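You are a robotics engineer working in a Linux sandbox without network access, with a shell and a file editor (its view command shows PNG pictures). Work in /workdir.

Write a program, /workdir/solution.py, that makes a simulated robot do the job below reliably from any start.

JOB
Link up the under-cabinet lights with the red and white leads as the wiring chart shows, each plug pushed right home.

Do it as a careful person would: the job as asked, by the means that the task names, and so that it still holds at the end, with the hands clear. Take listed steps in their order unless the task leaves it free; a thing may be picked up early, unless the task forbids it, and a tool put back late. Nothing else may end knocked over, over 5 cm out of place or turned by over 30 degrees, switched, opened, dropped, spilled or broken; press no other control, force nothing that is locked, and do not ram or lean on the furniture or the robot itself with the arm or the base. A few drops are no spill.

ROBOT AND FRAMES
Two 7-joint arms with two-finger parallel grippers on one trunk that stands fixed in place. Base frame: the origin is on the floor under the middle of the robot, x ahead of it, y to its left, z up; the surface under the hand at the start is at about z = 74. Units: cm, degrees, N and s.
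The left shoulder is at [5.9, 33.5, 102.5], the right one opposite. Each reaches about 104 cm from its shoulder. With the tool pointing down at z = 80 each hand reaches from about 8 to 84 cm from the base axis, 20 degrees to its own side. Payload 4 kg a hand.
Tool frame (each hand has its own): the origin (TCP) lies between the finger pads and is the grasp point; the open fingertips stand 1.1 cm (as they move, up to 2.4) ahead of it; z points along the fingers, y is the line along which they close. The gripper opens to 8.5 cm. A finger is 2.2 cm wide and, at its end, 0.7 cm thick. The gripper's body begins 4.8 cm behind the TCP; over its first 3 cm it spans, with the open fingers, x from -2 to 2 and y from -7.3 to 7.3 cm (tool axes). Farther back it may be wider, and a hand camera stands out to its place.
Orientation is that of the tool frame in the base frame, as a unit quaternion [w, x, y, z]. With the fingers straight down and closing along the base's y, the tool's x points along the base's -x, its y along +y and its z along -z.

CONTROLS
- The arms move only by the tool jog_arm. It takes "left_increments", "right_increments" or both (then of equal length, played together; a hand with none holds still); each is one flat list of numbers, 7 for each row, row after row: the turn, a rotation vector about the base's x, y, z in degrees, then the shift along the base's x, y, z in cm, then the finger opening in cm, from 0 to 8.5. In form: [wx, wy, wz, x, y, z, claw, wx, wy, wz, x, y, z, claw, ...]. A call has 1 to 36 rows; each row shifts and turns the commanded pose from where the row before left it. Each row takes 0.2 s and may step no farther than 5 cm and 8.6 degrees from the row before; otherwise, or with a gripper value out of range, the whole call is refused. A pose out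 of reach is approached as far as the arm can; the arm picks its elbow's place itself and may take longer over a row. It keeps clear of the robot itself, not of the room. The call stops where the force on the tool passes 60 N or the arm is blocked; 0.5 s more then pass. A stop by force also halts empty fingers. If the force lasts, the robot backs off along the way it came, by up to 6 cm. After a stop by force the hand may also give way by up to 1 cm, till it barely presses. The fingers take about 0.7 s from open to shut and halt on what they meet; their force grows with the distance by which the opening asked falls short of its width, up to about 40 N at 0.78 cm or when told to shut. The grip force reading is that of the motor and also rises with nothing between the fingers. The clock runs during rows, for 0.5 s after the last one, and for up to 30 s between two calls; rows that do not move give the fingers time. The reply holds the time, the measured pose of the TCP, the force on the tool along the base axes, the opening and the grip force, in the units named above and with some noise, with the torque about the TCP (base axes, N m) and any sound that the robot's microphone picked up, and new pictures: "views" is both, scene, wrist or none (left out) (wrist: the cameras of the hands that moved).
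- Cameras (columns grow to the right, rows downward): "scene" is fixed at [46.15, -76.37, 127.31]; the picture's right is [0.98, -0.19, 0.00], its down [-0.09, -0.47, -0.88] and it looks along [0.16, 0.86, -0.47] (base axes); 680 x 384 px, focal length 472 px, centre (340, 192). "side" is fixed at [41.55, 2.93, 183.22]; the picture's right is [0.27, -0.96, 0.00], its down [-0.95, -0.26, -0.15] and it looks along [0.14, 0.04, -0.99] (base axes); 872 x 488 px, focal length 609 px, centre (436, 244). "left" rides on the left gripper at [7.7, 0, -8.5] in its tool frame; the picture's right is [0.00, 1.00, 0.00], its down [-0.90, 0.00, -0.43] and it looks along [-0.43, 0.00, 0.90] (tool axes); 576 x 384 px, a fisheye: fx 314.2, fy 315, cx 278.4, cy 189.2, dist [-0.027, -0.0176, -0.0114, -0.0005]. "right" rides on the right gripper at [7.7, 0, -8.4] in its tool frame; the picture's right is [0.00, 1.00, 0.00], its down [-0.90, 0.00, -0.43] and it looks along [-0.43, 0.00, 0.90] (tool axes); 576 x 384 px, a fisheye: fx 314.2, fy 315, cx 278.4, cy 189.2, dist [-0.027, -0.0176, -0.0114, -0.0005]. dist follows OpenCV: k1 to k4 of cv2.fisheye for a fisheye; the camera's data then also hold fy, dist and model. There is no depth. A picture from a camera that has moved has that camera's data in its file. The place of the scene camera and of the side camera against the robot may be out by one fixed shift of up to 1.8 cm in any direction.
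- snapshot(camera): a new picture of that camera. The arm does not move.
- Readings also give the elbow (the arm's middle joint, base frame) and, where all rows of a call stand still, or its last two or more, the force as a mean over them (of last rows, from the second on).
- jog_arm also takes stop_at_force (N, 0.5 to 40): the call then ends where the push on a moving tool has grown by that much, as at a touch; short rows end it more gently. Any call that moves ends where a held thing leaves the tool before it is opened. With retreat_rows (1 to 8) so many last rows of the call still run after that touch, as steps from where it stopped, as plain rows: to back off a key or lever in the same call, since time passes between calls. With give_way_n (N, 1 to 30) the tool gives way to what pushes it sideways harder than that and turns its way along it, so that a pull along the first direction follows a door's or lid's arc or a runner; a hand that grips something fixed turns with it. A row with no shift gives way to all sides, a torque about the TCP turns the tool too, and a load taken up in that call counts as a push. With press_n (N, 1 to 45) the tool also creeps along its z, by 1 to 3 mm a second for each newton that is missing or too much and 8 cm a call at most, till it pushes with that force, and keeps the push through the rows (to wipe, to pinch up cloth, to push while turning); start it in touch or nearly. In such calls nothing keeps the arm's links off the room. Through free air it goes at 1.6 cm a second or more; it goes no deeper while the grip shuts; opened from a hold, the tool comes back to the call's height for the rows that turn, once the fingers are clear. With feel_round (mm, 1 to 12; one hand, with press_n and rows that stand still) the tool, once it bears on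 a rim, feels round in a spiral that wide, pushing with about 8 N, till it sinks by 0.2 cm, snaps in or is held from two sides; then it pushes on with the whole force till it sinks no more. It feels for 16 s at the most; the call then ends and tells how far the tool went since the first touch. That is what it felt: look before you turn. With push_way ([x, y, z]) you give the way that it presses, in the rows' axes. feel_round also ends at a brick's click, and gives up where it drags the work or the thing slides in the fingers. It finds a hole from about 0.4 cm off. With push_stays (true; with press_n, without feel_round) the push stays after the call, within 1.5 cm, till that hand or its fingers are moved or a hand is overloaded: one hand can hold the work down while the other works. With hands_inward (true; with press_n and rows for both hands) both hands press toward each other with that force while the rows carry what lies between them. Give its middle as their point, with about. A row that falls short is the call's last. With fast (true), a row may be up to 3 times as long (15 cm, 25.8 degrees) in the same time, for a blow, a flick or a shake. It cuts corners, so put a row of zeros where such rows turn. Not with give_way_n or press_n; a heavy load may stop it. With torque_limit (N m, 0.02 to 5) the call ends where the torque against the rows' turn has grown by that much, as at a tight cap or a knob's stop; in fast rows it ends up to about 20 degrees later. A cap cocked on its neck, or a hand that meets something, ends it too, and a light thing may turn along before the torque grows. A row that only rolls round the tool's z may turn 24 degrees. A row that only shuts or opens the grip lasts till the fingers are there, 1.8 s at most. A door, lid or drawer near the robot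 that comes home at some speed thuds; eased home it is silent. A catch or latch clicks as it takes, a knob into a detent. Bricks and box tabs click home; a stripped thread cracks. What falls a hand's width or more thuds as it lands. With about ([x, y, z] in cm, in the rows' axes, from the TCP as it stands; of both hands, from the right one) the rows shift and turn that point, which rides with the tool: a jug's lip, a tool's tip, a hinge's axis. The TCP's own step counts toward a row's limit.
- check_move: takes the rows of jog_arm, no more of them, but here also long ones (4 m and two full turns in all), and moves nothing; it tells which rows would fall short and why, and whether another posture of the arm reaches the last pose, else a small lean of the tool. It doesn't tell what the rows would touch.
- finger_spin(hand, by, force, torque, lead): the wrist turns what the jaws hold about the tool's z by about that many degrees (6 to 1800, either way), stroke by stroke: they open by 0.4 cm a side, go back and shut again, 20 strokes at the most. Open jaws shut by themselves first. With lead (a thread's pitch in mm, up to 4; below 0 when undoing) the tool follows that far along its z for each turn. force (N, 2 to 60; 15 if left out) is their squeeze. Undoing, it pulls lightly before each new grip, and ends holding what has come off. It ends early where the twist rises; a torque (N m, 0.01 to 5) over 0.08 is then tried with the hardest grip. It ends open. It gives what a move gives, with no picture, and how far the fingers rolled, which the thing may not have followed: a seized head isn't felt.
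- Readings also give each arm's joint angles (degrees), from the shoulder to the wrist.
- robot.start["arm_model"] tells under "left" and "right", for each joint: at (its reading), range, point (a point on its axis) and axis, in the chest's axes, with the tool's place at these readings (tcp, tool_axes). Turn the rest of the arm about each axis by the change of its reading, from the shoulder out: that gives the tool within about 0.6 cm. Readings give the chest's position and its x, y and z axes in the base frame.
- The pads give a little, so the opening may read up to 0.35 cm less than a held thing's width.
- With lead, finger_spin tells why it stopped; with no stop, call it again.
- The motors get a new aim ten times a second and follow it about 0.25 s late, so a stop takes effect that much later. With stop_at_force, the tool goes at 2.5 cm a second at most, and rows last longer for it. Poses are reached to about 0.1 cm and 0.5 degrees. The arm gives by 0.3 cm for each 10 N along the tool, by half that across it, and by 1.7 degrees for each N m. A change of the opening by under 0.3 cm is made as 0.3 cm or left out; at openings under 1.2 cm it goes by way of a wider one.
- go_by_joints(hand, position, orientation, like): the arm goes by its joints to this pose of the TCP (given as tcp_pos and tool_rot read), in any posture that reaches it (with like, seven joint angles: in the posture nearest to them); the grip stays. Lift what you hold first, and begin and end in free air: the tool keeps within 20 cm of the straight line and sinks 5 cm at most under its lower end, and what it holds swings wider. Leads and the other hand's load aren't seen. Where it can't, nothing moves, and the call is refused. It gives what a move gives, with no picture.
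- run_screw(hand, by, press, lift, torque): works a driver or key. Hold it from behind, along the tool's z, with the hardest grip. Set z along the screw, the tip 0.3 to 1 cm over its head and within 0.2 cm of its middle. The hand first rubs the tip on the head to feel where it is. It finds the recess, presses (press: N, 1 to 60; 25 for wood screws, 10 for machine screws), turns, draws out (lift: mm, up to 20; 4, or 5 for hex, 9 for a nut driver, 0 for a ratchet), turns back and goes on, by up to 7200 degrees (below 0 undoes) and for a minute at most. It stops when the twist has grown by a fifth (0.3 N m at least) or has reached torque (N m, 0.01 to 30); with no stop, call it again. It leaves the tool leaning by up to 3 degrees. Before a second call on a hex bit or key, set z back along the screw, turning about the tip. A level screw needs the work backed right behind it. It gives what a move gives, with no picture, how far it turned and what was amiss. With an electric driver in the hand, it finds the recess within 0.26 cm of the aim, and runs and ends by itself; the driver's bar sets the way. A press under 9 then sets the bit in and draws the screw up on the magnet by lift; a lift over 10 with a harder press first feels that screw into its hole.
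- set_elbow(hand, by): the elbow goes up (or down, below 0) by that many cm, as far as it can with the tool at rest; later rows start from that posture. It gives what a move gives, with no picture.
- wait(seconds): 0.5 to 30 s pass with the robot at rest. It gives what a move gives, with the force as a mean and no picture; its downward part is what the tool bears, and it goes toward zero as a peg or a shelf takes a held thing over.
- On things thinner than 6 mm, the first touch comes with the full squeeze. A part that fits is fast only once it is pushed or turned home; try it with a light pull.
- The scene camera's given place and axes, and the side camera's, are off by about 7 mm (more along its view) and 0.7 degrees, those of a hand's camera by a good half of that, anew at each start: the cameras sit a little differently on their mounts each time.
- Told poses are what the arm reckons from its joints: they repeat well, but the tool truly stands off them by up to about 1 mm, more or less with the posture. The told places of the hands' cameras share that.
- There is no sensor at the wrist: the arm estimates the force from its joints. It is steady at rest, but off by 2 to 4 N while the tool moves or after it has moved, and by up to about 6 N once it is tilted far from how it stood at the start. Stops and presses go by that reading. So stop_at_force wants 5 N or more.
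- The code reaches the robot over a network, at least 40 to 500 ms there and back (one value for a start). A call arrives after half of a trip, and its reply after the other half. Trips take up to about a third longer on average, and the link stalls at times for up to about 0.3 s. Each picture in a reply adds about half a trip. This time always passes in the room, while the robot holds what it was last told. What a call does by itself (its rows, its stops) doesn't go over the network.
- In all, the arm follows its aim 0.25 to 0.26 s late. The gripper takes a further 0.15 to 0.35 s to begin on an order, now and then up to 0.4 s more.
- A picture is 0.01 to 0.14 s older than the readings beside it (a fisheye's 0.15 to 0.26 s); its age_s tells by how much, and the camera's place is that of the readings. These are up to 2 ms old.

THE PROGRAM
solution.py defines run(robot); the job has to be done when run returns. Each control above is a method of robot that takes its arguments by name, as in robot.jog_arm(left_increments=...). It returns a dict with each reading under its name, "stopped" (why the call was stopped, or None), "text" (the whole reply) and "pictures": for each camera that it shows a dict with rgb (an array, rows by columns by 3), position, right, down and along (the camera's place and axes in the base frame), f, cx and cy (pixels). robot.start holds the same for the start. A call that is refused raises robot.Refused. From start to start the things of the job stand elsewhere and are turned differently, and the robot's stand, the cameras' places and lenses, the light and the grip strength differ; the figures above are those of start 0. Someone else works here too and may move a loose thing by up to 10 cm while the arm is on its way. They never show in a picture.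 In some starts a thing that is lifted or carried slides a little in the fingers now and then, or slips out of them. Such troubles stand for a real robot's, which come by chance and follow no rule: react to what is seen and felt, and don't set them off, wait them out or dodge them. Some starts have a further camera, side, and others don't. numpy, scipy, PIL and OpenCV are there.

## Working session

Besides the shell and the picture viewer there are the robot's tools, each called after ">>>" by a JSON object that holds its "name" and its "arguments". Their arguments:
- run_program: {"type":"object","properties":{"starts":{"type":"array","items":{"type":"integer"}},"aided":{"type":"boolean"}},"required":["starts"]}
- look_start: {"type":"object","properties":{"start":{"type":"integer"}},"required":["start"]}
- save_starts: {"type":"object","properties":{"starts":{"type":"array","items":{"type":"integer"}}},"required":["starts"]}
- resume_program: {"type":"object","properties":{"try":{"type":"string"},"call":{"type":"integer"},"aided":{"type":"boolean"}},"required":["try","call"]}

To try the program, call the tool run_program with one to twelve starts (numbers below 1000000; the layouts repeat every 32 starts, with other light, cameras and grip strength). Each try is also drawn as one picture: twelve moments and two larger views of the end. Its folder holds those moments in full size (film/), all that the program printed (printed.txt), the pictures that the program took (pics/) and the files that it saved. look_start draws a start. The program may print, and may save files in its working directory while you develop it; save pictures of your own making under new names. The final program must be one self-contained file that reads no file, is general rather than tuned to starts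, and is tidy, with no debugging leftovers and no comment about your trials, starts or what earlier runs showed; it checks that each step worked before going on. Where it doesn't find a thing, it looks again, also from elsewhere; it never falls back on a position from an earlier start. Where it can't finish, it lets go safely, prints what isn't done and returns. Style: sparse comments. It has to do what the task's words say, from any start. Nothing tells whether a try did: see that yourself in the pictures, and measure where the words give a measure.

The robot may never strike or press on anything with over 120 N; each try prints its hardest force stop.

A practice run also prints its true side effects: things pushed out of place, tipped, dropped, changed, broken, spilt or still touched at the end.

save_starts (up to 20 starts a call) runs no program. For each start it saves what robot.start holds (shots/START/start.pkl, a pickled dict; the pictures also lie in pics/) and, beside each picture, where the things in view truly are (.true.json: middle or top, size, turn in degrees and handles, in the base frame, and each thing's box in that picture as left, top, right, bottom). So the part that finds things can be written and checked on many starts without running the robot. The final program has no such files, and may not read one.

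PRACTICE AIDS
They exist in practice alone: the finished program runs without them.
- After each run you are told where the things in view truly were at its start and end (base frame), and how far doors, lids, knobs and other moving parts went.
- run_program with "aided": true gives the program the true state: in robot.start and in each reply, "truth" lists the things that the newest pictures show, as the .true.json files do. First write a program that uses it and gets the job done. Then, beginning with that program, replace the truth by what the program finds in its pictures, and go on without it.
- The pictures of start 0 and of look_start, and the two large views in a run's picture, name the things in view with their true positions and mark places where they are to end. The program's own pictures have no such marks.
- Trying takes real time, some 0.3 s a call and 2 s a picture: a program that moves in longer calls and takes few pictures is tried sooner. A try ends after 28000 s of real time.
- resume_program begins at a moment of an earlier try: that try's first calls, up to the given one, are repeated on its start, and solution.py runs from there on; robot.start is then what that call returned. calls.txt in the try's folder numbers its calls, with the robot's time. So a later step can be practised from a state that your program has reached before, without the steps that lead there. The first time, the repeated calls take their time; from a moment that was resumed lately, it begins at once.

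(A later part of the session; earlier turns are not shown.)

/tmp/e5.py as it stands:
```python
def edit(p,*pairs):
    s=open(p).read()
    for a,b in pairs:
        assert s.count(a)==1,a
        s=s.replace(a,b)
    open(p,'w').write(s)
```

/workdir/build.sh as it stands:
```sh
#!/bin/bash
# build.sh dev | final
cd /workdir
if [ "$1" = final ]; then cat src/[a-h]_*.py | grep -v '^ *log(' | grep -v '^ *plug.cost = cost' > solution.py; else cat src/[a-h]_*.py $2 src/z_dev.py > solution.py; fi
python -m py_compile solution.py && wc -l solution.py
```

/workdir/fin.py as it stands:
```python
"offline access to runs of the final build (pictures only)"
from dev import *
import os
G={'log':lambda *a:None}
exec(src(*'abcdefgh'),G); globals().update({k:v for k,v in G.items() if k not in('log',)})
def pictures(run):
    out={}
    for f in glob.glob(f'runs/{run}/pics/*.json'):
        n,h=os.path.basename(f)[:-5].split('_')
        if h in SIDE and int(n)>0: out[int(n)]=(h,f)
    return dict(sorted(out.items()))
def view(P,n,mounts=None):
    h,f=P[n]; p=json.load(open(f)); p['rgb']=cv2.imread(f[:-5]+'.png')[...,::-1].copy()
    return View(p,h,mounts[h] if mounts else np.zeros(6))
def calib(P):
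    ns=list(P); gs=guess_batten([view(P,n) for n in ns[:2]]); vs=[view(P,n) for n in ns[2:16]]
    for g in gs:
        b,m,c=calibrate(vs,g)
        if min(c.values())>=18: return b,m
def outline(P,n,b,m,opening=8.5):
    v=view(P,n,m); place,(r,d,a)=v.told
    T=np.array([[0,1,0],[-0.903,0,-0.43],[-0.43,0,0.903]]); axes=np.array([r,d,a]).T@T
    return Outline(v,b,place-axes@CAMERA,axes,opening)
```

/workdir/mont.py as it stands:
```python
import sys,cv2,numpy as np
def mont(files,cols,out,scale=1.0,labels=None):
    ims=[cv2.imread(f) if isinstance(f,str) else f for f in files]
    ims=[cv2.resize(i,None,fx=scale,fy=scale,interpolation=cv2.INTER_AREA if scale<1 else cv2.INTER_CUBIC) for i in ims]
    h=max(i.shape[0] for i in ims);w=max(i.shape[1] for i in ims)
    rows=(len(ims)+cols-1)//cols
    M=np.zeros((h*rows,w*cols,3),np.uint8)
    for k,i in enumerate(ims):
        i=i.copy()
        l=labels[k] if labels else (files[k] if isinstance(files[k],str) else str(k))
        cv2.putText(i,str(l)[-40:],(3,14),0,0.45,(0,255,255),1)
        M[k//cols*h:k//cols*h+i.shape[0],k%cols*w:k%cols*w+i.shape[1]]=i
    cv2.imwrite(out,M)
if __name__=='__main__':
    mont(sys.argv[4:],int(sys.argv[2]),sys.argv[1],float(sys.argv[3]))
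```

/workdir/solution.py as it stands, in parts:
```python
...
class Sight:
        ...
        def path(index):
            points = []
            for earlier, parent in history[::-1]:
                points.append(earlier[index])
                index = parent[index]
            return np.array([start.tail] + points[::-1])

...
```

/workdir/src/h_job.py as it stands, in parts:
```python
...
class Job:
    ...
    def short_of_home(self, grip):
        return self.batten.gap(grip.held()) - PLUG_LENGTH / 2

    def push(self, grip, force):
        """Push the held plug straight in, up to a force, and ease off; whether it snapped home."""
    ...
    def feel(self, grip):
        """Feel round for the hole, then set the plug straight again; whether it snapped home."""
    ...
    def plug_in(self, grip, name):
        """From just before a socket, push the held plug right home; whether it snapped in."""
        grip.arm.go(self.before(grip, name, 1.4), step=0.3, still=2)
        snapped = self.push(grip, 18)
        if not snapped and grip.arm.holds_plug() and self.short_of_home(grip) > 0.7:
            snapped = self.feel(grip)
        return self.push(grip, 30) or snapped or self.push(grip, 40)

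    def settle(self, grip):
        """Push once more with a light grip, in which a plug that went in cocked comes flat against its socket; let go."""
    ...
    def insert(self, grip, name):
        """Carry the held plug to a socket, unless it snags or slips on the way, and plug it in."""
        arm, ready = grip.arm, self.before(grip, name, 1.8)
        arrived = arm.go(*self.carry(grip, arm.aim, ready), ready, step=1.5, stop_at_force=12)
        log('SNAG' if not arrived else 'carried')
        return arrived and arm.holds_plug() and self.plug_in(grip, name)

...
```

```bash
cd /workdir && cat src/a_base.py src/e_arm.py
```

```text
"""Wire up the under-cabinet lights: find the batten and the leads with the hand cameras, then plug in each lead."""
import functools
import itertools

import cv2
import numpy as np
from scipy import ndimage
from scipy.optimize import least_squares, linear_sum_assignment
from scipy.spatial import cKDTree
from scipy.spatial.transform import Rotation

# Sockets from left to right, with their distance along the batten from its middle (cm).
SOCKETS = {
    'driver OUT': 33.95, 'sensor IN': 28.25, 'sensor OUT': 24.65, 'dimmer IN': 19.45, 'dimmer OUT': 15.85,
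    'light A': 9.25, 'light B': 1.25, 'splitter 1': -5.15, 'splitter 2': -8.75, 'splitter IN': -12.35,
    'splitter 3': -15.95, 'splitter 4': -19.55, 'light C': -25.95, 'light D': -33.95,
}
SOCKET_HEIGHT = 4.1
LABEL_HEIGHT, LABEL_WIDTH, LABEL_PROUD = 1.6, 2.8, 0.35
TABLE_GUESS = 74.0

UP = np.array([0.0, 0.0, 1.0])
DOWN = np.diag([-1.0, 1.0, -1.0])
SIDE = {'left': 1, 'right': -1}


def turn(axis, degrees):
    return Rotation.from_euler(axis, degrees, degrees=True).as_matrix()


def tool(yaw, tilt=0.0, roll=0.0):
    """Fingers down, leaning forward by tilt, with the camera behind them as seen along yaw."""
    return turn('z', yaw) @ turn('x', roll) @ turn('y', -tilt) @ DOWN


def heading(yaw):
    return np.array([np.cos(np.radians(yaw)), np.sin(np.radians(yaw)), 0.0])


def wrap(degrees):
    return (degrees + 180.0) % 360.0 - 180.0


def length(v):
    return np.linalg.norm(v, axis=-1)


class View:
    """A fisheye picture of a hand camera; mount is the correction of its told place."""

    def __init__(self, picture, hand, mount):
        self.rgb = np.ascontiguousarray(picture['rgb'])
        self.hand = hand
        self.size = np.array(self.rgb.shape[1::-1])
        self.focal = np.array([picture['f'], picture.get('fy', picture['f'])])
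        self.centre = np.array([picture['cx'], picture['cy']])
        self.dist = np.array(picture.get('dist', np.zeros(4)))
        u, _, v = np.linalg.svd(np.array([picture['right'], picture['down'], picture['along']], float))
        self.told = np.array(picture['position'], float), u @ v
        self.remount(mount)

    def remount(self, mount):
        place, axes = self.told
        self.axes = Rotation.from_rotvec(mount[:3]).as_matrix() @ axes
        self.place = place + mount[3:] @ axes

    def bend(self, angle):
        a2, k = angle * angle, self.dist
        return angle * (1 + a2 * (k[0] + a2 * (k[1] + a2 * (k[2] + a2 * k[3]))))

    def project(self, points):
        q = (np.asarray(points, float) - self.place) @ self.axes.T
        r = np.hypot(q[..., 0], q[..., 1]) + 1e-9
        angle = np.arctan2(r, q[..., 2])
        radius = np.where(angle < 1.15, self.bend(angle), 9.0)
        return q[..., :2] * (radius / r)[..., None] * self.focal + self.centre

    def ray(self, pixels):
        a = (np.asarray(pixels, float) - self.centre) / self.focal
        r = length(a) + 1e-9
        angles = np.linspace(0, 1.25, 1000)
        angle = np.interp(r, self.bend(angles), angles)
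        return np.concatenate([a * (np.sin(angle) / r)[..., None], np.cos(angle)[..., None]], -1) @ self.axes

    def inside(self, pixels, margin=2):
        within = ((pixels > margin) & (pixels < self.size - 1 - margin)).all(-1)
        return within & (length((pixels - self.centre) / self.focal) < 0.97)


def sample(image, pixels):
    """Bilinear look-up at an array of pixel positions of any shape."""
    flat = np.asarray(pixels, np.float32).reshape(-1, 2)
    count = len(flat)
    flat = np.concatenate([flat, np.zeros((-count % 512 or 512, 2), np.float32)]).reshape(-1, 512, 2)
    values = cv2.remap(image, flat, None, cv2.INTER_LINEAR, borderMode=cv2.BORDER_CONSTANT)
    return values.reshape((-1,) + image.shape[2:])[:count].reshape(np.shape(pixels)[:-1] + image.shape[2:])


def peak(before, at, after):
    return 0.5 * (before - after) / min(before - 2 * at + after, -1e-9)




OPEN, SHUT = 8.5, 0.0
# Joint angles of either arm, with the elbow up and out, that leave it room to move over the table.
POSTURE = (-38.0, 26.0, -58.0, 86.0, 22.0, 82.0, 140.0)


def pose(point, yaw=0.0, tilt=0.0, roll=0.0):
    return np.r_[point, yaw, tilt, roll]


def shifted(start, shift):
    return start + np.r_[shift, 0, 0, 0]


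def own_yaw(hand, yaw):
    """The same heading within the wrist's range, which lies mostly to the hand's own side."""
    return wrap(yaw - 70 * SIDE[hand]) + 70 * SIDE[hand]


class Arm:
    """Poses are x, y, z, yaw, tilt, roll; aim is the commanded one, from which the next increments count."""

    def __init__(self, robot, hand):
        self.robot, self.hand = robot, hand
        self.mount, self.claw, self.parked, self.tugged, self.sounds = np.zeros(6), OPEN, False, False, ''
        model = robot.start['arm_model'][hand]
        shoulder, elbow, wrist = np.array(model['point'])[1::2]
        self.shoulder = robot.start['chest position'] + shoulder @ np.array(robot.start['chest axes'])
        self.span, self.hand_length = length(elbow - shoulder) + length(wrist - elbow), length(wrist - model['tcp'])
        self.read(robot.start)
        self.aim = self.pose

    def read(self, reply):
        self.reply = reply
        w, x, y, z = reply[self.hand + '_tool_rot']
        self.axes = Rotation.from_quat([x, y, z, w]).as_matrix()
        yaw, roll, tilt = Rotation.from_matrix(self.axes @ DOWN).as_euler('ZXY', degrees=True)
        self.pose = pose(reply[self.hand + '_tcp_pos'], own_yaw(self.hand, yaw), -tilt, roll)
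        self.width = reply[self.hand + '_gripper_width']
        self.force = np.array(reply[self.hand + '_ft_force'])

    def rows(self, poses, step, swing):
        rows, last = [], self.aim
        for goal in poses:
            count = int(max(length(goal[:3] - last[:3]) / step, np.abs(goal[3:] - last[3:]).sum() / swing)) + 1
            for here in np.linspace(last, goal, count + 1)[1:]:
                spin = Rotation.from_matrix(tool(*here[3:]) @ tool(*last[3:]).T).as_rotvec(degrees=True)
                rows.append([*spin, *(here[:3] - last[:3]), self.claw])
                last = here
        return rows

    def flat(self, rows):
        return {self.hand + '_increments': [float(value) for row in rows for value in row]}

    def ease(self, at):
        """Roughly how many cm a pose lies within reach, by the stretch of the arm and the turn of the wrist."""
        out = at[:3] - self.hand_length * tool(*at[3:])[:, 2] - self.shoulder
        slack, side = self.span - length(out), SIDE[self.hand]
        least_yaw = side * np.degrees(np.arctan2(out[1], out[0])) - 11 * np.sqrt(max(slack, 0))
        return min(slack, (side * at[3] - least_yaw) / 6 + 0.5, (205 - side * at[3]) / 6)

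    def reaches(self, *poses):
        try:
            return 'every row is in reach' in self.robot.check_move(**self.flat(self.rows(poses, 25, 45)))['text']
        except self.robot.Refused:
            return False

    def go(self, *poses, claw=None, step=4.0, still=1, look=False, loaded=False, **how):
        """Move through the poses; False if the move was stopped or fell short."""
        self.claw = self.claw if claw is None else claw
        self.parked = False
        rows = self.rows(poses, step, 7.5) + [[0] * 6 + [self.claw]] * (4 if look else still)
        while rows:
            now, rows = rows[:36], rows[36:]
            self.read(self.robot.jog_arm(**self.flat(now), views='wrist' if look else 'none', **how))
            self.sounds += ''.join(line for line in self.reply['text'].splitlines() if line.startswith('heard'))
            if self.reply['stopped']:
                break
        goal = poses[-1] if poses else self.aim
        off = max(length(self.pose[:3] - goal[:3]), 0.15 * np.abs(self.pose[3:] - goal[3:]).max())
        log(self.hand, 'go', goal, 'off', self.pose - goal, 'F', self.force, 'w', self.width, how or '', [l[:110] for l in self.reply['text'].splitlines() if not l.startswith(('left_', 'right_', 'chest', 'time', 'left joints', 'right joints', 'Pictures', 'stops so'))] or '')
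        self.tugged |= not loaded and bool(self.reply['stopped'] or length(self.force) > 9)
        lost = self.reply['stopped'] or 'press_n' in how or (not loaded and off > (0.06 if look or still > 1 else 0.3))
        self.aim = self.pose if lost else goal
        return not self.reply['stopped'] and off < 0.5

    def holds_plug(self):
        return PLUG_WIDTH - 0.22 < self.width < 1.5 * PLUG_WIDTH

    def let_go(self, opening=2.3):
        self.go(claw=opening, still=4, loaded=True)
        self.go(shifted(self.aim, -2 * self.axes[:, 2]), step=1, still=0, loaded=True)
        self.go(shifted(self.aim, -5 * self.axes[:, 2]), step=2.5, still=2)

    def awkward(self):
        return np.abs(np.subtract(self.reply[self.hand + '_joint angles'], POSTURE)).max() > 60

    def change_posture(self, at):
        x, y, z, w = Rotation.from_matrix(tool(*at[3:])).as_quat().tolist()
        try:
            self.read(self.robot.go_by_joints(hand=self.hand, position=at[:3].tolist(), orientation=[w, x, y, z],
                                              like=list(POSTURE)))
        except self.robot.Refused as refusal:
            print('The', self.hand, 'arm could not change its posture:', refusal)
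        log('POSTURE', self.hand, self.reply[self.hand + '_joint angles'], self.pose - at, self.reply['stopped'], self.reply['time'])
        self.aim = self.pose

    def view(self):
        picture = self.reply['pictures'].get(self.hand) or self.robot.snapshot(camera=self.hand)['pictures'][self.hand]
        return View(picture, self.hand, self.mount)

    def outline(self, batten):
        return Outline(self.view(), batten, self.pose[:3], self.axes, self.width)

    def heard(self, sound):
        """Whether this sound came since it was last asked for."""
        came, self.sounds = sound in self.sounds, self.sounds.replace(sound, '')
        return came
```

```bash
cd /workdir && cat > /tmp/fix1.py <<'EOF'
import sys; sys.path.insert(0,'/tmp')
from e5 import edit
edit('src/h_job.py',
("""            snapped = self.feel(grip)
        return self.push(grip, 30) or snapped or self.push(grip, 40)
""",
"""            snapped = self.feel(grip)
        past_the_face = self.short_of_home(grip) < -1.5
        return not past_the_face and (self.push(grip, 30) or snapped or self.push(grip, 40))
"""))
EOF
python /tmp/fix1.py && ./build.sh final && grep -n 'log(' solution.py; awk 'length>125' solution.py | wc -l; diff solution.py old/final_d.py; cp solution.py old/final_e.py; python -m pyflakes solution.py 2>/dev/null; grep -h 'pushed ' tries/*/printed.txt 2>/dev/null | head -3; ls
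```

```text
1411 solution.py
136:        looks.append(np.dstack([np.clip(warm, -0.1, 0.25), np.log(r + g + b + 30)]))
0
1149,1150c1149
<         past_the_face = self.short_of_home(grip) < -1.5
<         return not past_the_face and (self.push(grip, 30) or snapped or self.push(grip, 40))
---
>         return self.push(grip, 30) or snapped or self.push(grip, 40)
__pycache__
base0.py
build.sh
cal0.py
cal1.py
cam.py
dev.py
drags.py
endfin.py
endview.py
ev.sh
fin.py
ins.py
mont.py
old
pics
pm.py
rec.py
resume.py
runs
seq.py
shots
solution.py
src
start0
t.py
t10.py
t11.py
t12.py
t2.py
t20.py
t21.py
t22.py
t23.py
t24.py
t25.py
t26.py
t27.py
t28.py
t29.py
t3.py
t30.py
t31.py
t32.py
t33.py
t34.py
t35.py
t36.py
t37.py
t4.py
t5.py
t6.py
t7.py
t8.py
t9.py
tl.py
tweak.py
v
```

```bash
cd /workdir && ls runs | tail -25 && cat runs/0{28,29,30,31,32,33}*/printed.txt | grep -E '^(.* )?(pushed 18|FELT)' | awk '{print $(NF-2), $(NF-1), $NF}' | awk '{print $NF}' | sort -g | (head -12; echo ...; tail -5)
```

```text
031_start239
031_start240
031_start241
031_start242
031_start243
032_start244
032_start245
032_start246
032_start247
032_start248
032_start249
032_start250
032_start251
032_start252
032_start253
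033_start240
033_start252
033_start254
033_start255
033_start256
033_start257
033_start258
033_start259
033_start260
033_start261
...
```

```bash
cd /workdir && grep -h -m3 'pushed' runs/033_start255/printed.txt; ls runs/033_start255; cat runs/0[23]*/printed.txt | grep -E 'pushed 18|FELT' | awk '{print $NF}' | sort -g | (head -8; echo ...; tail -5)
```

```text
calls.txt
film
film.png
jobs.pkl
log.txt
pics
printed.txt
rec.pkl
sights.pkl
solution.py
...
```

```bash
cd /workdir && grep -h -m3 'pushed' runs/033_start255/log.txt; cat runs/0[123]*/log.txt | grep -E 'pushed 18|FELT' | awk '{print $NF}' | sort -g > /tmp/so.txt; wc -l /tmp/so.txt; head -12 /tmp/so.txt; echo ...; tail -5 /tmp/so.txt
```

```text
[55 194] pushed 18 0.47
[56 197] pushed 30 0.07
[58 203] pushed 24 -0.47
923 /tmp/so.txt
-4.98
-0.2
-0.19
-0.19
-0.18
-0.17
-0.16
-0.16
-0.16
-0.15
-0.15
-0.15
...
0.97
1.05
1.14
1.24
1.28
```

>>> {"name": "run_program", "arguments": {"starts": [262,263,264,265,266,267,268,269,270,271]}}

```text
start 262: the program ran to its end; ended at 1482 s after 523 calls; force stops 0; side effects: none; picture: runs/034_start262/film.png
truly, at the start (base frame, cm): link lead middle [50.9, 30.7, 74.4]; barrel plug middle [60.7, 36.1, 74.6], turned -73.0 degrees; barrel plug middle [61.9, 31.5, 74.6], turned -74.0 degrees; link lead middle [46.0, 23.8, 74.3]; barrel plug middle [56.2, 19.3, 74.6], turned -124.0 degrees; barrel plug middle [53.5, 15.4, 74.6], turned -127.0 degrees; link lead middle [54.0, 6.7, 74.2]; barrel plug middle [64.5, 10.2, 74.6], turned -82.0 degrees; barrel plug middle [65.2, 5.4, 74.6], turned -82.0 degrees; link lead middle [52.5, -1.8, 74.2]; barrel plug middle [63.7, -2.7, 74.6], turned -109.0 degrees; barrel plug middle [62.1, -7.3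, 74.6], turned -109.0 degrees; link lead middle [53.8, -16.4, 74.2]; barrel plug middle [64.0, -11.7, 74.6], turned -75.0 degrees; barrel plug middle [64.8, -16.0, 74.6], turned -84.0 degrees; link lead middle [46.4, -22.4, 74.3]
truly, at the end (base frame, cm): link lead middle [60.7, 25.9, 76.1]; barrel plug middle [71.4, 29.5, 78.1], turned -90.0 degrees; barrel plug middle [71.4, 23.8, 78.1], turned -90.0 degrees; link lead middle [60.8, 19.3, 76.2]; barrel plug middle [71.4, 20.2, 78.1], turned -90.0 degrees; barrel plug middle [71.4, 15.0, 78.1], turned -90.0 degrees; link lead middle [63.9, -3.1, 77.1]; barrel plug middle [71.4, 11.4, 78.1], turned -90.0 degrees; barrel plug middle [71.4, -16.8, 78.1], turned -90.0 degrees; link lead middle [61.1, -2.5, 76.0]; barrel plug middle [71.4, 4.8, 78.1], turned -89.0 degrees; barrel plug middle [71.4, -9.6, 78.1], turned -90.0 degrees; link lead middle [60.8, -8.1, 76.0]; barrel plug middle [71.4, -3.2, 78.1], turned -90.0 degrees; barrel plug middle [71.4, -13.2, 78.1], turned -90.0 degrees; link lead middle [60.8, -25.3, 76.0]
All seven leads are plugged in as the chart shows.

start 263: the program ran to its end; ended at 1861 s after 579 calls; force stops 0; side effects: none; picture: runs/034_start263/film.png
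truly, at the start (base frame, cm): link lead middle [50.0, 34.2, 74.2]; barrel plug middle [61.2, 34.4, 74.6], turned -101.0 degrees; barrel plug middle [60.2, 29.7, 74.6], turned -101.0 degrees; link lead middle [50.5, 21.8, 74.2]; barrel plug middle [61.7, 21.3, 74.6], turned -105.0 degrees; barrel plug middle [60.4, 16.7, 74.6], turned -105.0 degrees; link lead middle [47.1, 8.4, 74.2]; barrel plug middle [58.2, 9.2, 74.6], turned -98.0 degrees; barrel plug middle [57.6, 4.5, 74.6], turned -98.0 degrees; link lead middle [55.2, -8.9, 74.3]; barrel plug middle [64.2, -2.6, 74.6], turned -69.0 degrees; barrel plug middle [66.5, -6.9, 74.6], turned -69.0 degrees; link lead middle [50.7, -12.1, 74.3]; barrel plug middle [61.9, -11.5, 74.7], turned -98.0 degrees; barrel plug middle [61.1, -16.2, 74.6], turned -99.0 degrees; link lead middle [46.6, -29.3, 74.3]
truly, at the end (base frame, cm): link lead middle [60.6, 26.4, 76.1]; barrel plug middle [71.4, 29.5, 78.1], turned -90.0 degrees; barrel plug middle [71.4, 23.8, 78.1], turned -90.0 degrees; link lead middle [60.6, 17.9, 76.1]; barrel plug middle [71.4, 20.2, 78.1], turned -90.0 degrees; barrel plug middle [71.4, 15.0, 78.1], turned -90.0 degrees; link lead middle [63.7, -2.6, 76.8]; barrel plug middle [71.4, 11.4, 78.1], turned -89.0 degrees; barrel plug middle [71.4, -16.8, 78.1], turned -91.0 degrees; link lead middle [61.2, -3.7, 76.0]; barrel plug middle [71.3, 4.7, 78.1], turned -87.0 degrees; barrel plug middle [71.3, -9.6, 78.2], turned -90.0 degrees; link lead middle [60.8, -9.0, 76.2]; barrel plug middle [71.4, -3.2, 78.1], turned -90.0 degrees; barrel plug middle [71.4, -13.2, 78.1], turned -90.0 degrees; link lead middle [61.2, -24.5, 76.3]
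All seven leads are plugged in as the chart shows.

start 264: the program ran to its end; ended at 1315 s after 467 calls; force stops 0; side effects: none; picture: runs/034_start264/film.png
truly, at the start (base frame, cm): link lead middle [46.4, 33.6, 74.3]; barrel plug middle [56.0, 39.4, 74.6], turned -71.0 degrees; barrel plug middle [57.5, 34.9, 74.7], turned -73.0 degrees; link lead middle [52.7, 30.0, 74.2]; barrel plug middle [63.7, 27.6, 74.6], turned -114.0 degrees; barrel plug middle [61.7, 23.3, 74.6], turned -115.0 degrees; link lead middle [52.2, 12.4, 74.4]; barrel plug middle [61.8, 18.6, 74.6], turned -68.0 degrees; barrel plug middle [63.1, 13.9, 74.7], turned -69.0 degrees; link lead middle [57.6, 8.0, 74.2]; barrel plug middle [68.1, 4.1, 74.6], turned -121.0 degrees; barrel plug middle [65.5, 0.2, 74.6], turned -123.0 degrees; link lead middle [48.0, -5.6, 74.2]; barrel plug middle [59.1, -4.4, 74.6], turned -96.0 degrees; barrel plug middle [58.6, -9.2, 74.6], turned -96.0 degrees; link lead middle [49.6, -19.1, 74.2]
truly, at the end (base frame, cm): link lead middle [60.6, 31.4, 76.1]; barrel plug middle [71.4, 34.5, 78.1], turned -90.0 degrees; barrel plug middle [71.4, 28.8, 78.1], turned -90.0 degrees; link lead middle [60.6, 22.4, 76.1]; barrel plug middle [71.4, 25.2, 78.1], turned -90.0 degrees; barrel plug middle [71.4, 20.0, 78.1], turned -90.0 degrees; link lead middle [63.7, 2.0, 76.8]; barrel plug middle [71.3, 16.4, 78.1], turned -90.0 degrees; barrel plug middle [71.4, -11.8, 78.1], turned -90.0 degrees; link lead middle [61.4, -1.0, 76.0]; barrel plug middle [71.4, 1.8, 78.1], turned -90.0 degrees; barrel plug middle [71.4, -8.2, 78.1], turned -90.0 degrees; link lead middle [61.0, 2.2, 76.3]; barrel plug middle [71.4, 9.8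, 78.1], turned -89.0 degrees; barrel plug middle [71.4, -4.6, 78.1], turned -90.0 degrees; link lead middle [60.8, -20.2, 76.0]
All seven leads are plugged in as the chart shows.

start 265: the program ran to its end; ended at 1163 s after 432 calls; force stops 0; side effects: none; picture: runs/034_start265/film.png
truly, at the start (base frame, cm): link lead middle [57.1, 52.5, 74.2]; barrel plug middle [67.7, 48.8, 74.6], turned -122.0 degrees; barrel plug middle [65.2, 44.7, 74.6], turned -122.0 degrees; link lead middle [52.1, 32.0, 74.2]; barrel plug middle [62.3, 36.4, 74.6], turned -79.0 degrees; barrel plug middle [63.3, 31.7, 74.6], turned -79.0 degrees; link lead middle [50.9, 17.7, 74.3]; barrel plug middle [58.8, 25.4, 74.6], turned -60.0 degrees; barrel plug middle [61.5, 21.6, 74.6], turned -59.0 degrees; link lead middle [51.0, 12.6, 74.3]; barrel plug middle [61.9, 15.0, 74.6], turned -84.0 degrees; barrel plug middle [61.8, 11.9, 74.6], turned -89.0 degrees; link lead middle [56.2, -4.6, 74.2]; barrel plug middle [64.9, 2.4, 74.6], turned -63.0 degrees; barrel plug middle [67.1, -1.9, 74.6], turned -64.0 degrees; link lead middle [54.7, -13.5, 74.4]
truly, at the end (base frame, cm): link lead middle [60.6, 41.4, 76.0]; barrel plug middle [71.3, 44.5, 78.1], turned -90.0 degrees; barrel plug middle [71.4, 38.8, 78.1], turned -90.0 degrees; link lead middle [60.6, 32.3, 76.1]; barrel plug middle [71.3, 35.2, 78.1], turned -90.0 degrees; barrel plug middle [71.4, 30.0, 78.1], turned -90.0 degrees; link lead middle [63.6, 12.4, 77.0]; barrel plug middle [71.4, 26.4, 78.1], turned -90.0 degrees; barrel plug middle [71.3, -1.7, 78.1], turned -91.0 degrees; link lead middle [61.1, 12.8, 75.9]; barrel plug middle [71.3, 19.8, 78.1], turned -90.0 degrees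; barrel plug middle [71.4, 5.4, 78.1], turned -90.0 degrees; link lead middle [60.8, 6.9, 76.0]; barrel plug middle [71.4, 11.8, 78.1], turned -90.0 degrees; barrel plug middle [71.4, 1.8, 78.1], turned -90.0 degrees; link lead middle [60.8, -10.5, 76.0]
All seven leads are plugged in as the chart shows.

start 266: the program ran to its end; ended at 1331 s after 493 calls; force stops 0; side effects: none; picture: runs/034_start266/film.png
truly, at the start (base frame, cm): link lead middle [47.2, 27.6, 74.2]; barrel plug middle [58.1, 30.4, 74.6], turned -88.0 degrees; barrel plug middle [58.2, 25.6, 74.6], turned -88.0 degrees; link lead middle [56.9, 28.0, 74.4]; barrel plug middle [67.8, 30.5, 74.6], turned -93.0 degrees; barrel plug middle [67.5, 25.7, 74.6], turned -93.0 degrees; link lead middle [47.2, 11.0, 74.2]; barrel plug middle [58.0, 14.0, 74.6], turned -87.0 degrees; barrel plug middle [58.2, 9.2, 74.6], turned -87.0 degrees; link lead middle [57.8, 5.0, 74.4]; barrel plug middle [65.9, 13.0, 74.6], turned -63.0 degrees; barrel plug middle [68.1, 8.7, 74.6], turned -63.0 degrees; link lead middle [53.5, -1.2, 74.2]; barrel plug middle [63.9, 2.9, 74.6], turned -81.0 degrees; barrel plug middle [64.7, -1.9, 74.6], turned -81.0 degrees; link lead middle [48.6, -21.4, 74.2]
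truly, at the end (base frame, cm): link lead middle [60.6, 22.7, 76.1]; barrel plug middle [71.4, 25.2, 78.1], turned -90.0 degrees; barrel plug middle [71.4, 20.0, 78.1], turned -90.0 degrees; link lead middle [61.0, 30.0, 76.2]; barrel plug middle [71.4, 34.5, 78.1], turned -90.0 degrees; barrel plug middle [71.4, 28.8, 78.1], turned -90.0 degrees; link lead middle [63.7, 2.3, 76.9]; barrel plug middle [71.4, 16.4, 78.1], turned -89.0 degrees; barrel plug middle [71.4, -11.8, 78.1], turned -90.0 degrees; link lead middle [61.1, 2.0, 76.1]; barrel plug middle [71.4, 9.8, 78.1], turned -90.0 degrees; barrel plug middle [71.4, -4.6, 78.1], turned -90.0 degrees; link lead middle [60.8, -3.1, 75.9]; barrel plug middle [71.4, 1.8, 78.1], turned -90.0 degrees; barrel plug middle [71.4, -8.2, 78.1], turned -90.0 degrees; link lead middle [60.8, -20.5, 76.0]
All seven leads are plugged in as the chart shows.

start 267: the program ran to its end; ended at 2488 s after 854 calls; force stops 0; side effects: none; picture: runs/034_start267/film.png
truly, at the start (base frame, cm): link lead middle [54.0, 36.0, 74.3]; barrel plug middle [62.6, 43.2, 74.6], turned -62.0 degrees; barrel plug middle [64.8, 39.0, 74.6], turned -64.0 degrees; link lead middle [50.7, 31.0, 74.4]; barrel plug middle [61.9, 33.0, 74.7], turned -89.0 degrees; barrel plug middle [61.3, 28.4, 74.6], turned -95.0 degrees; link lead middle [51.2, 23.4, 74.4]; barrel plug middle [61.4, 18.8, 74.6], turned -127.0 degrees; barrel plug middle [58.6, 14.9, 74.6], turned -127.0 degrees; link lead middle [53.4, 4.2, 74.2]; barrel plug middle [63.8, 8.4, 74.6], turned -81.0 degrees; barrel plug middle [64.6, 3.6, 74.6], turned -81.0 degrees; link lead middle [55.1, -6.4, 74.2]; barrel plug middle [65.1, -1.7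, 74.6], turned -73.0 degrees; barrel plug middle [66.5, -6.3, 74.6], turned -73.0 degrees; link lead middle [43.8, -15.1, 74.2]
truly, at the end (base frame, cm): link lead middle [61.4, 33.5, 76.2]; barrel plug middle [71.4, 39.5, 78.1], turned -90.0 degrees; barrel plug middle [71.4, 33.8, 78.1], turned -90.0 degrees; link lead middle [61.6, 25.2, 76.1]; barrel plug middle [71.4, 30.2, 78.1], turned -90.0 degrees; barrel plug middle [71.4, 25.0, 78.1], turned -89.0 degrees; link lead middle [64.8, 8.9, 77.0]; barrel plug middle [71.4, 21.4, 78.1], turned 25.0 degrees; barrel plug middle [71.4, -6.8, 78.1], turned -90.0 degrees; link lead middle [61.1, 8.0, 76.1]; barrel plug middle [71.4, 14.8, 78.1], turned -90.0 degrees; barrel plug middle [71.4, 0.4, 78.1], turned -90.0 degrees; link lead middle [61.7, 2.4, 76.1]; barrel plug middle [71.4, 6.8, 78.1], turned -90.0 degrees; barrel plug middle [71.4, -3.2, 78.1], turned -90.0 degrees; link lead middle [60.8, -15.5, 76.0]
All seven leads are plugged in as the chart shows.

start 268: the program ran to its end; ended at 1268 s after 486 calls; force stops 0; side effects: none; picture: runs/034_start268/film.png
truly, at the start (base frame, cm): link lead middle [56.5, 36.0, 74.2]; barrel plug middle [65.6, 42.6, 74.6], turned -65.0 degrees; barrel plug middle [67.5, 38.2, 74.6], turned -66.0 degrees; link lead middle [50.4, 29.6, 74.3]; barrel plug middle [61.6, 28.3, 74.6], turned -104.0 degrees; barrel plug middle [60.3, 25.2, 74.6], turned -105.0 degrees; link lead middle [56.9, 16.3, 74.2]; barrel plug middle [68.0, 17.9, 74.6], turned -94.0 degrees; barrel plug middle [67.6, 13.2, 74.6], turned -94.0 degrees; link lead middle [56.1, 0.7, 74.4]; barrel plug middle [65.8, 5.5, 74.6], turned -75.0 degrees; barrel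 plug middle [67.5, 1.1, 74.6], turned -82.0 degrees; link lead middle [54.0, -4.1, 74.2]; barrel plug middle [65.0, -5.7, 74.6], turned -107.0 degrees; barrel plug middle [63.4, -10.1, 74.6], turned -110.0 degrees; link lead middle [49.1, -23.4, 74.2]
truly, at the end (base frame, cm): link lead middle [62.9, 27.8, 76.8]; barrel plug middle [71.3, 34.5, 78.1], turned -90.0 degrees; barrel plug middle [71.3, 28.8, 78.1], turned -90.0 degrees; link lead middle [60.6, 22.2, 76.0]; barrel plug middle [71.3, 25.2, 78.1], turned -90.0 degrees; barrel plug middle [71.4, 20.0, 78.1], turned -90.0 degrees; link lead middle [63.7, 2.3, 77.0]; barrel plug middle [71.4, 16.4, 78.1], turned -90.0 degrees; barrel plug middle [71.4, -11.8, 78.1], turned -90.0 degrees; link lead middle [60.9, -2.1, 76.0]; barrel plug middle [71.4, 1.8, 78.1], turned -90.0 degrees; barrel plug middle [71.4, -8.2, 78.1], turned -90.0 degrees; link lead middle [61.2, 1.1, 76.2]; barrel plug middle [71.4, 9.8, 78.1], turned -90.0 degrees; barrel plug middle [71.4, -4.6, 78.1], turned -90.0 degrees; link lead middle [60.8, -20.5, 76.0]
All seven leads are plugged in as the chart shows.

start 269: the program ran to its end; ended at 1149 s after 426 calls; force stops 0; side effects: none; picture: runs/034_start269/film.png
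truly, at the start (base frame, cm): link lead middle [50.5, 37.8, 74.3]; barrel plug middle [61.6, 39.6, 74.6], turned -89.0 degrees; barrel plug middle [61.1, 35.8, 74.6], turned -92.0 degrees; link lead middle [50.6, 33.5, 74.3]; barrel plug middle [61.4, 31.4, 74.6], turned -116.0 degrees; barrel plug middle [59.7, 26.9, 74.6], turned -107.0 degrees; link lead middle [56.6, 19.8, 74.2]; barrel plug middle [67.7, 18.2, 74.6], turned -111.0 degrees; barrel plug middle [65.9, 13.7, 74.6], turned -111.0 degrees; link lead middle [53.2, 12.2, 74.2]; barrel plug middle [63.9, 8.8, 74.6], turned -120.0 degrees; barrel plug middle [61.5, 4.7, 74.6], turned -120.0 degrees; link lead middle [49.8, -12.9, 74.2]; barrel plug middle [58.6, -6.0, 74.6], turned -64.0 degrees; barrel plug middle [60.7, -10.3, 74.6], turned -64.0 degrees; link lead middle [55.4, -22.3, 74.2]
truly, at the end (base frame, cm): link lead middle [60.8, 30.0, 76.2]; barrel plug middle [71.4, 34.5, 78.1], turned -90.0 degrees; barrel plug middle [71.4, 28.8, 78.1], turned -90.0 degrees; link lead middle [60.7, 23.3, 76.1]; barrel plug middle [71.4, 25.2, 78.1], turned -90.0 degrees; barrel plug middle [71.4, 20.0, 78.1], turned -90.0 degrees; link lead middle [63.7, 2.3, 77.0]; barrel plug middle [71.4, 16.4, 78.1], turned -90.0 degrees; barrel plug middle [71.4, -11.8, 78.1], turned -90.0 degrees; link lead middle [61.1, 2.6, 76.0]; barrel plug middle [71.4, 9.8, 78.1], turned -90.0 degrees; barrel plug middle [71.4, -4.6, 78.1], turned -90.0 degrees; link lead middle [60.8, -3.1, 76.0]; barrel plug middle [71.4, 1.8, 78.1], turned -90.0 degrees; barrel plug middle [71.4, -8.2, 78.1], turned -90.0 degrees; link lead middle [60.8, -20.5, 76.0]
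All seven leads are plugged in as the chart shows.

start 270: the program ran to its end; ended at 1242 s after 467 calls; force stops 0; side effects: none; picture: runs/034_start270/film.png
truly, at the start (base frame, cm): link lead middle [56.7, 32.3, 74.2]; barrel plug middle [66.7, 37.4, 74.6], turned -75.0 degrees; barrel plug middle [67.9, 32.8, 74.6], turned -75.0 degrees; link lead middle [57.3, 24.0, 74.2]; barrel plug middle [67.9, 27.6, 74.6], turned -84.0 degrees; barrel plug middle [68.5, 22.8, 74.6], turned -84.0 degrees; link lead middle [53.9, 13.2, 74.2]; barrel plug middle [65.0, 15.0, 74.6], turned -94.0 degrees; barrel plug middle [64.7, 10.2, 74.6], turned -94.0 degrees; link lead middle [51.8, -2.8, 74.2]; barrel plug middle [61.7, 2.4, 74.6], turned -75.0 degrees; barrel plug middle [63.0, -2.2, 74.6], turned -75.0 degrees; link lead middle [49.2, -12.0, 74.2]; barrel plug middle [59.4, -7.3, 74.6], turned -78.0 degrees; barrel plug middle [60.4, -12.0, 74.6], turned -78.0 degrees; link lead middle [53.8, -23.5, 74.2]
truly, at the end (base frame, cm): link lead middle [60.6, 31.4, 76.1]; barrel plug middle [71.4, 34.5, 78.1], turned -90.0 degrees; barrel plug middle [71.3, 28.8, 78.1], turned -90.0 degrees; link lead middle [60.6, 22.4, 76.1]; barrel plug middle [71.4, 25.2, 78.1], turned -90.0 degrees; barrel plug middle [71.4, 20.0, 78.1], turned -90.0 degrees; link lead middle [63.8, 2.1, 77.0]; barrel plug middle [71.4, 16.4, 78.1], turned -89.0 degrees; barrel plug middle [71.4, -11.8, 78.1], turned -90.0 degrees; link lead middle [61.1, 2.6, 76.0]; barrel plug middle [71.4, 9.8, 78.1], turned -90.0 degrees; barrel plug middle [71.4, -4.6, 78.1], turned -90.0 degrees; link lead middle [60.8, -3.1, 76.0]; barrel plug middle [71.4, 1.8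, 78.1], turned -90.0 degrees; barrel plug middle [71.4, -8.2, 78.1], turned -90.0 degrees; link lead middle [60.8, -19.9, 76.0]
All seven leads are plugged in as the chart shows.

start 271: the program ran to its end; ended at 1673 s after 555 calls; force stops 0; side effects: none; picture: runs/034_start271/film.png
truly, at the start (base frame, cm): link lead middle [46.0, 27.5, 74.2]; barrel plug middle [56.9, 30.3, 74.6], turned -88.0 degrees; barrel plug middle [57.0, 25.6, 74.6], turned -85.0 degrees; link lead middle [53.4, 20.8, 74.2]; barrel plug middle [63.3, 26.2, 74.6], turned -70.0 degrees; barrel plug middle [64.6, 21.6, 74.6], turned -74.0 degrees; link lead middle [52.1, 7.7, 74.3]; barrel plug middle [60.1, 15.4, 74.6], turned -58.0 degrees; barrel plug middle [62.7, 11.4, 74.6], turned -61.0 degrees; link lead middle [53.9, 2.6, 74.3]; barrel plug middle [65.1, 4.0, 74.6], turned -95.0 degrees; barrel plug middle [64.5, -0.7, 74.6], turned -96.0 degrees; link lead middle [51.8, -5.2, 74.2]; barrel plug middle [62.4, -8.5, 74.6], turned -120.0 degrees; barrel plug middle [60.1, -12.7, 74.6], turned -120.0 degrees; link lead middle [54.2, -23.5, 74.3]
truly, at the end (base frame, cm): link lead middle [60.6, 32.1, 76.0]; barrel plug middle [71.4, 34.5, 78.1], turned -90.0 degrees; barrel plug middle [71.3, 28.8, 78.1], turned -90.0 degrees; link lead middle [60.6, 22.4, 76.1]; barrel plug middle [71.4, 25.2, 78.1], turned -90.0 degrees; barrel plug middle [71.4, 20.0, 78.1], turned -90.0 degrees; link lead middle [63.7, 2.4, 76.8]; barrel plug middle [71.4, 16.4, 78.1], turned -90.0 degrees; barrel plug middle [71.4, -11.8, 78.1], turned -91.0 degrees; link lead middle [61.0, 2.7, 76.0]; barrel plug middle [71.4, 9.8, 78.1], turned -90.0 degrees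; barrel plug middle [71.4, -4.6, 78.1], turned -90.0 degrees; link lead middle [60.8, -3.2, 75.9]; barrel plug middle [71.4, 1.8, 78.1], turned -90.0 degrees; barrel plug middle [71.4, -8.2, 78.1], turned -90.0 degrees; link lead middle [60.8, -20.5, 76.0]
All seven leads are plugged in as the chart shows.
```

```bash
cd /workdir && cmp solution.py old/final_e.py && cmp solution.py runs/034_start262/solution.py && echo same; cat endfin.py; timeout 550 python endfin.py 034
```

```text
same
"endfin.py RUN: measure and show the end state of final-build runs"
import sys
from fin import *
from mont import mont
from multiprocessing import Pool
def one(d):
    run=d[5:]; P=pictures(run); b,m=calib(P); ns=list(P)
    V={n:view(P,n,m) for n in ns[-60:]}
    close=ns[-38:-23]
    S=Sight([outline(P,n,b,m) for n in close],b)
    outs=[round(float(S.stands_out(seated_plug(b,k))),2) for k in SOCKETS]
    n=min([n for n in ns[-24:]],key=lambda n:abs(b.offset(V[n].place)+24)+0.9*abs(b.gap(V[n].place)-20))
    v=V[n]; px=0.06
    al=np.arange(-1,-42,-px); bk=np.arange(-2,24,px)
    pts=b.at(bk[:,None,None],al[None,:,None],0)
    img=sample(v.rgb,v.project(pts))[...,::-1].copy()
    return run,len(close),outs,img
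ds=sorted(glob.glob(f'runs/{sys.argv[1]}_start*'))
with Pool(4) as p: R=p.map(one,ds)
for r in R: print(r[0],r[1],r[2])
mont([r[3] for r in R],4,"v/a.png",0.55,[r[0] for r in R])
034_start262 15 [-0.03, -0.0, -0.03, -0.08, -0.08, -0.13, -0.1, -0.1, -0.15, -0.08, -0.05, -0.08, -0.08, -0.03]
034_start263 15 [-0.0, -0.0, -0.0, -0.0, -0.03, -0.05, -0.05, -0.08, -0.08, -0.03, -0.05, -0.08, -0.08, -0.1]
034_start264 15 [0.05, 0.02, 0.02, 0.02, 0.02, -0.05, -0.0, -0.03, -0.03, 0.02, -0.05, -0.05, -0.0, -0.08]
034_start265 15 [-0.03, -0.03, -0.05, -0.05, -0.05, -0.08, -0.13, -0.18, -0.13, -0.03, -0.08, -0.1, -0.08, -0.08]
034_start266 15 [0.1, 0.07, 0.05, 0.05, -0.0, -0.15, -0.13, -0.1, -0.1, -0.05, -0.03, -0.05, -0.05, -0.25]
034_start267 15 [-0.0, -0.0, -0.03, -0.03, -0.05, -0.08, -0.08, -0.08, -0.05, -0.0, -0.1, -0.2, -0.05, -0.05]
034_start268 15 [0.05, 0.02, 0.02, 0.05, 0.02, -0.05, -0.03, -0.03, -0.0, 0.02, -0.03, -0.03, -0.05, -0.03]
034_start269 15 [-0.0, -0.0, -0.0, -0.03, -0.03, -0.1, -0.1, -0.1, -0.18, -0.05, -0.1, -0.13, -0.13, -0.13]
034_start270 15 [0.05, 0.02, -0.0, -0.03, -0.05, -0.13, -0.13, -0.1, -0.05, -0.08, -0.05, -0.08, -0.08, -0.2]
034_start271 15 [0.1, 0.12, 0.07, 0.1, 0.07, -0.0, 0.05, -0.0, -0.03, -0.0, -0.08, -0.13, -0.1, -0.1]
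```

View /workdir/runs/034_start267/film.png

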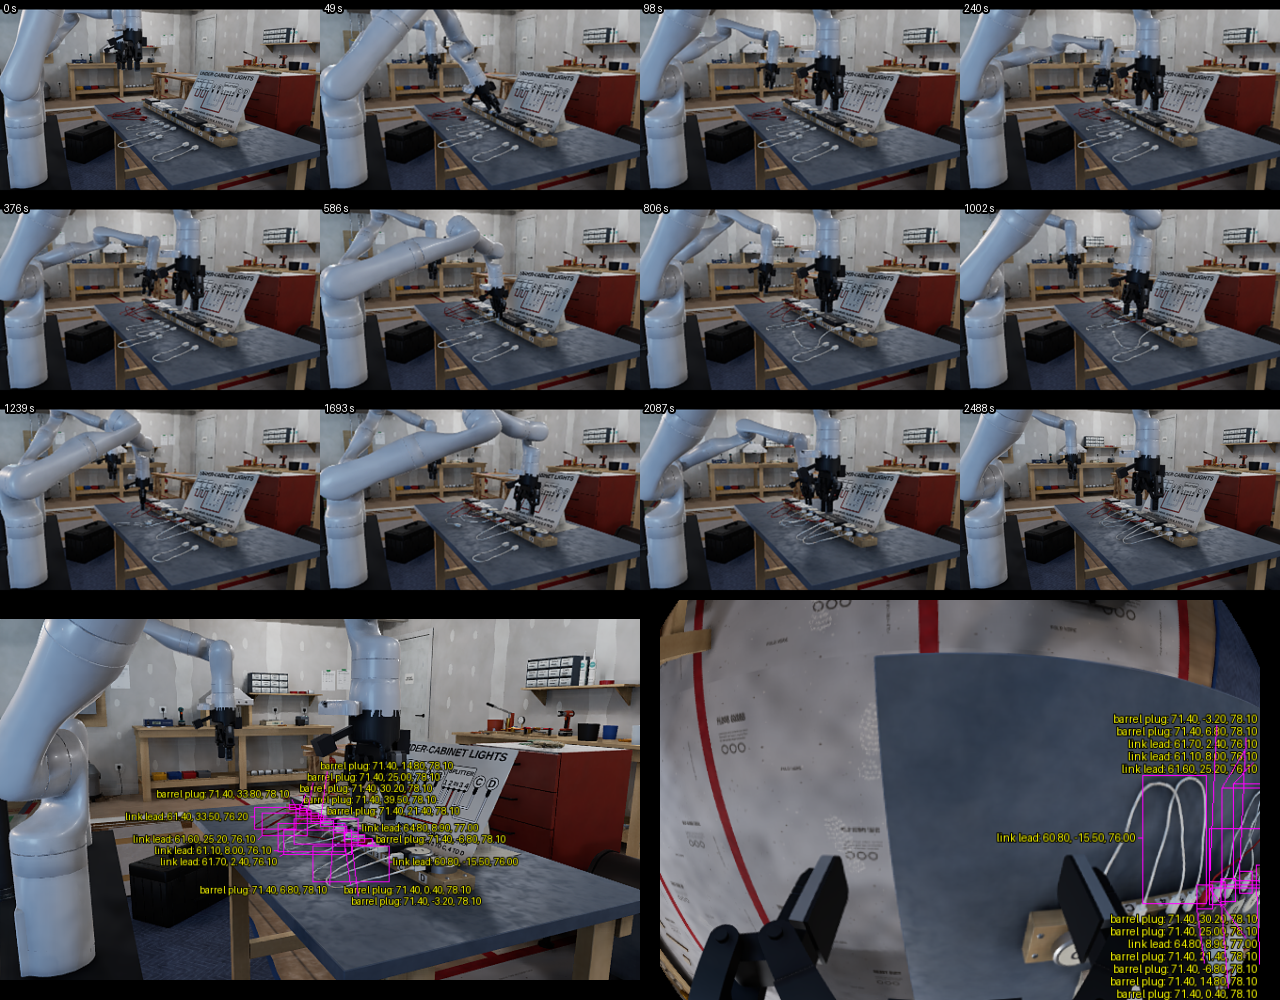

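View /workdir/v/a.png

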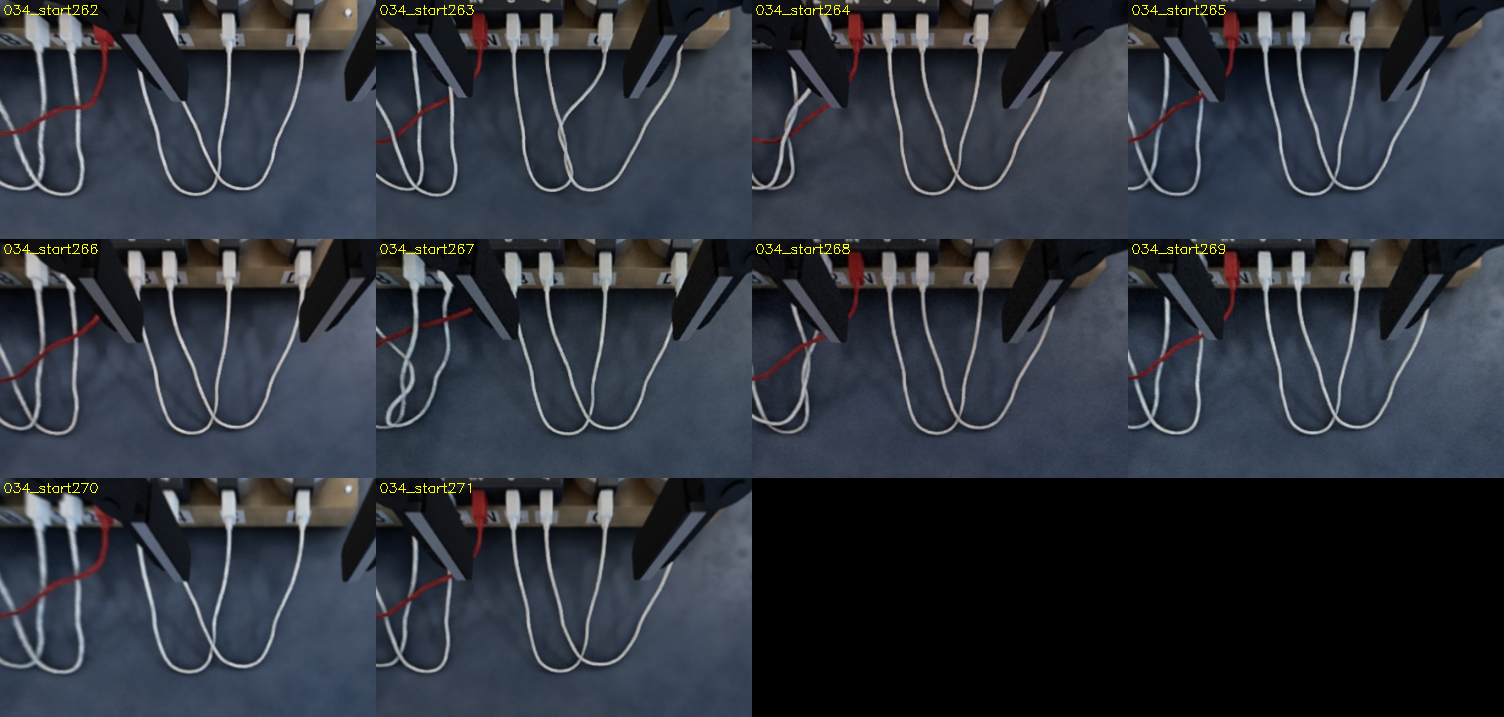

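```bash
cd /workdir && cat fin.py; cat tl.py; cat seq.py; python tl.py 034_start267 | head -80
```

```text
"offline access to runs of the final build (pictures only)"
from dev import *
import os
G={'log':lambda *a:None}
exec(src(*'abcdefgh'),G); globals().update({k:v for k,v in G.items() if k not in('log',)})
def pictures(run):
    out={}
    for f in glob.glob(f'runs/{run}/pics/*.json'):
        n,h=os.path.basename(f)[:-5].split('_')
        if h in SIDE and int(n)>0: out[int(n)]=(h,f)
    return dict(sorted(out.items()))
def view(P,n,mounts=None):
    h,f=P[n]; p=json.load(open(f)); p['rgb']=cv2.imread(f[:-5]+'.png')[...,::-1].copy()
    return View(p,h,mounts[h] if mounts else np.zeros(6))
def calib(P):
    ns=list(P); gs=guess_batten([view(P,n) for n in ns[:2]]); vs=[view(P,n) for n in ns[2:16]]
    for g in gs:
        b,m,c=calibrate(vs,g)
        if min(c.values())>=18: return b,m
def outline(P,n,b,m,opening=8.5):
    v=view(P,n,m); place,(r,d,a)=v.told
    T=np.array([[0,1,0],[-0.903,0,-0.43],[-0.43,0,0.903]]); axes=np.array([r,d,a]).T@T
    return Outline(v,b,place-axes@CAMERA,axes,opening)
"tl.py RUN: where the hand camera looked, as a timeline of bursts"
import sys
from fin import *
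P=pictures(sys.argv[1]); b,m=calib(P)
T={int(l.split()[0]):float(l.split()[1]) for l in open(f'runs/{sys.argv[1]}/calls.txt')}
ns=list(P); groups=[[ns[0]]]
for a,n in zip(ns,ns[1:]):
    (groups[-1].append(n) if n-a<=2 else groups.append([n]))
for g in groups:
    al=[b.offset(np.array(json.load(open(P[n][1]))['position'])) for n in g]
    print(f'{g[0]}-{g[-1]}({len(g)},{np.mean(al):.0f})',end=' ')
"seq.py RUN along n..: top-down views near given picture numbers"
import sys
from fin import *
from mont import mont
P=pictures(sys.argv[1]); b,m=calib(P); c=float(sys.argv[2]); ims=[];ls=[]
for a in sys.argv[3:]:
    lo,hi=map(int,a.split('-'))
    V={n:view(P,n,m) for n in P if lo<=n<=hi}
    n=min(V,key=lambda n:abs(b.offset(V[n].place)-c)+0.7*abs(b.gap(V[n].place)-20))
    px=0.09; al=np.arange(c+22,c-22,-px); bk=np.arange(-2,28,px)
    ims.append(sample(V[n].rgb,V[n].project(b.at(bk[:,None,None],al[None,:,None],-3.0)))[...,::-1].copy()); ls.append(f'{sys.argv[1][4:]} {n}')
mont(ims,3,'v/a.png',1.0,ls)
1-2(2,-6) 5-14(7,20) 17-70(36,1) 86-107(17,25) 123-130(6,33) 145-164(17,28) 179-185(5,-7) 188-188(1,-10) 202-203(2,11) 206-224(17,-18) 240-246(6,11) 260-273(13,10) 277-277(1,15) 292-298(6,-20) 313-335(19,-15) 343-363(17,-3) 378-399(19,-17) 413-421(7,2) 424-436(12,-21) 446-467(19,-10) 477-483(6,2) 501-507(6,7) 521-544(20,-10) 563-602(34,-11) 611-634(20,-9) 650-656(6,-33) 669-681(13,-32) 684-684(1,-30) 698-704(6,20) 714-720(6,25) 731-737(6,29) 747-753(6,34) 763-769(6,2) 780-787(6,-8) 798-804(6,16) 815-822(6,-26) 832-838(6,-12) 848-854(6,-16) 865-872(6,10) 883-924(38,-0) 
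```

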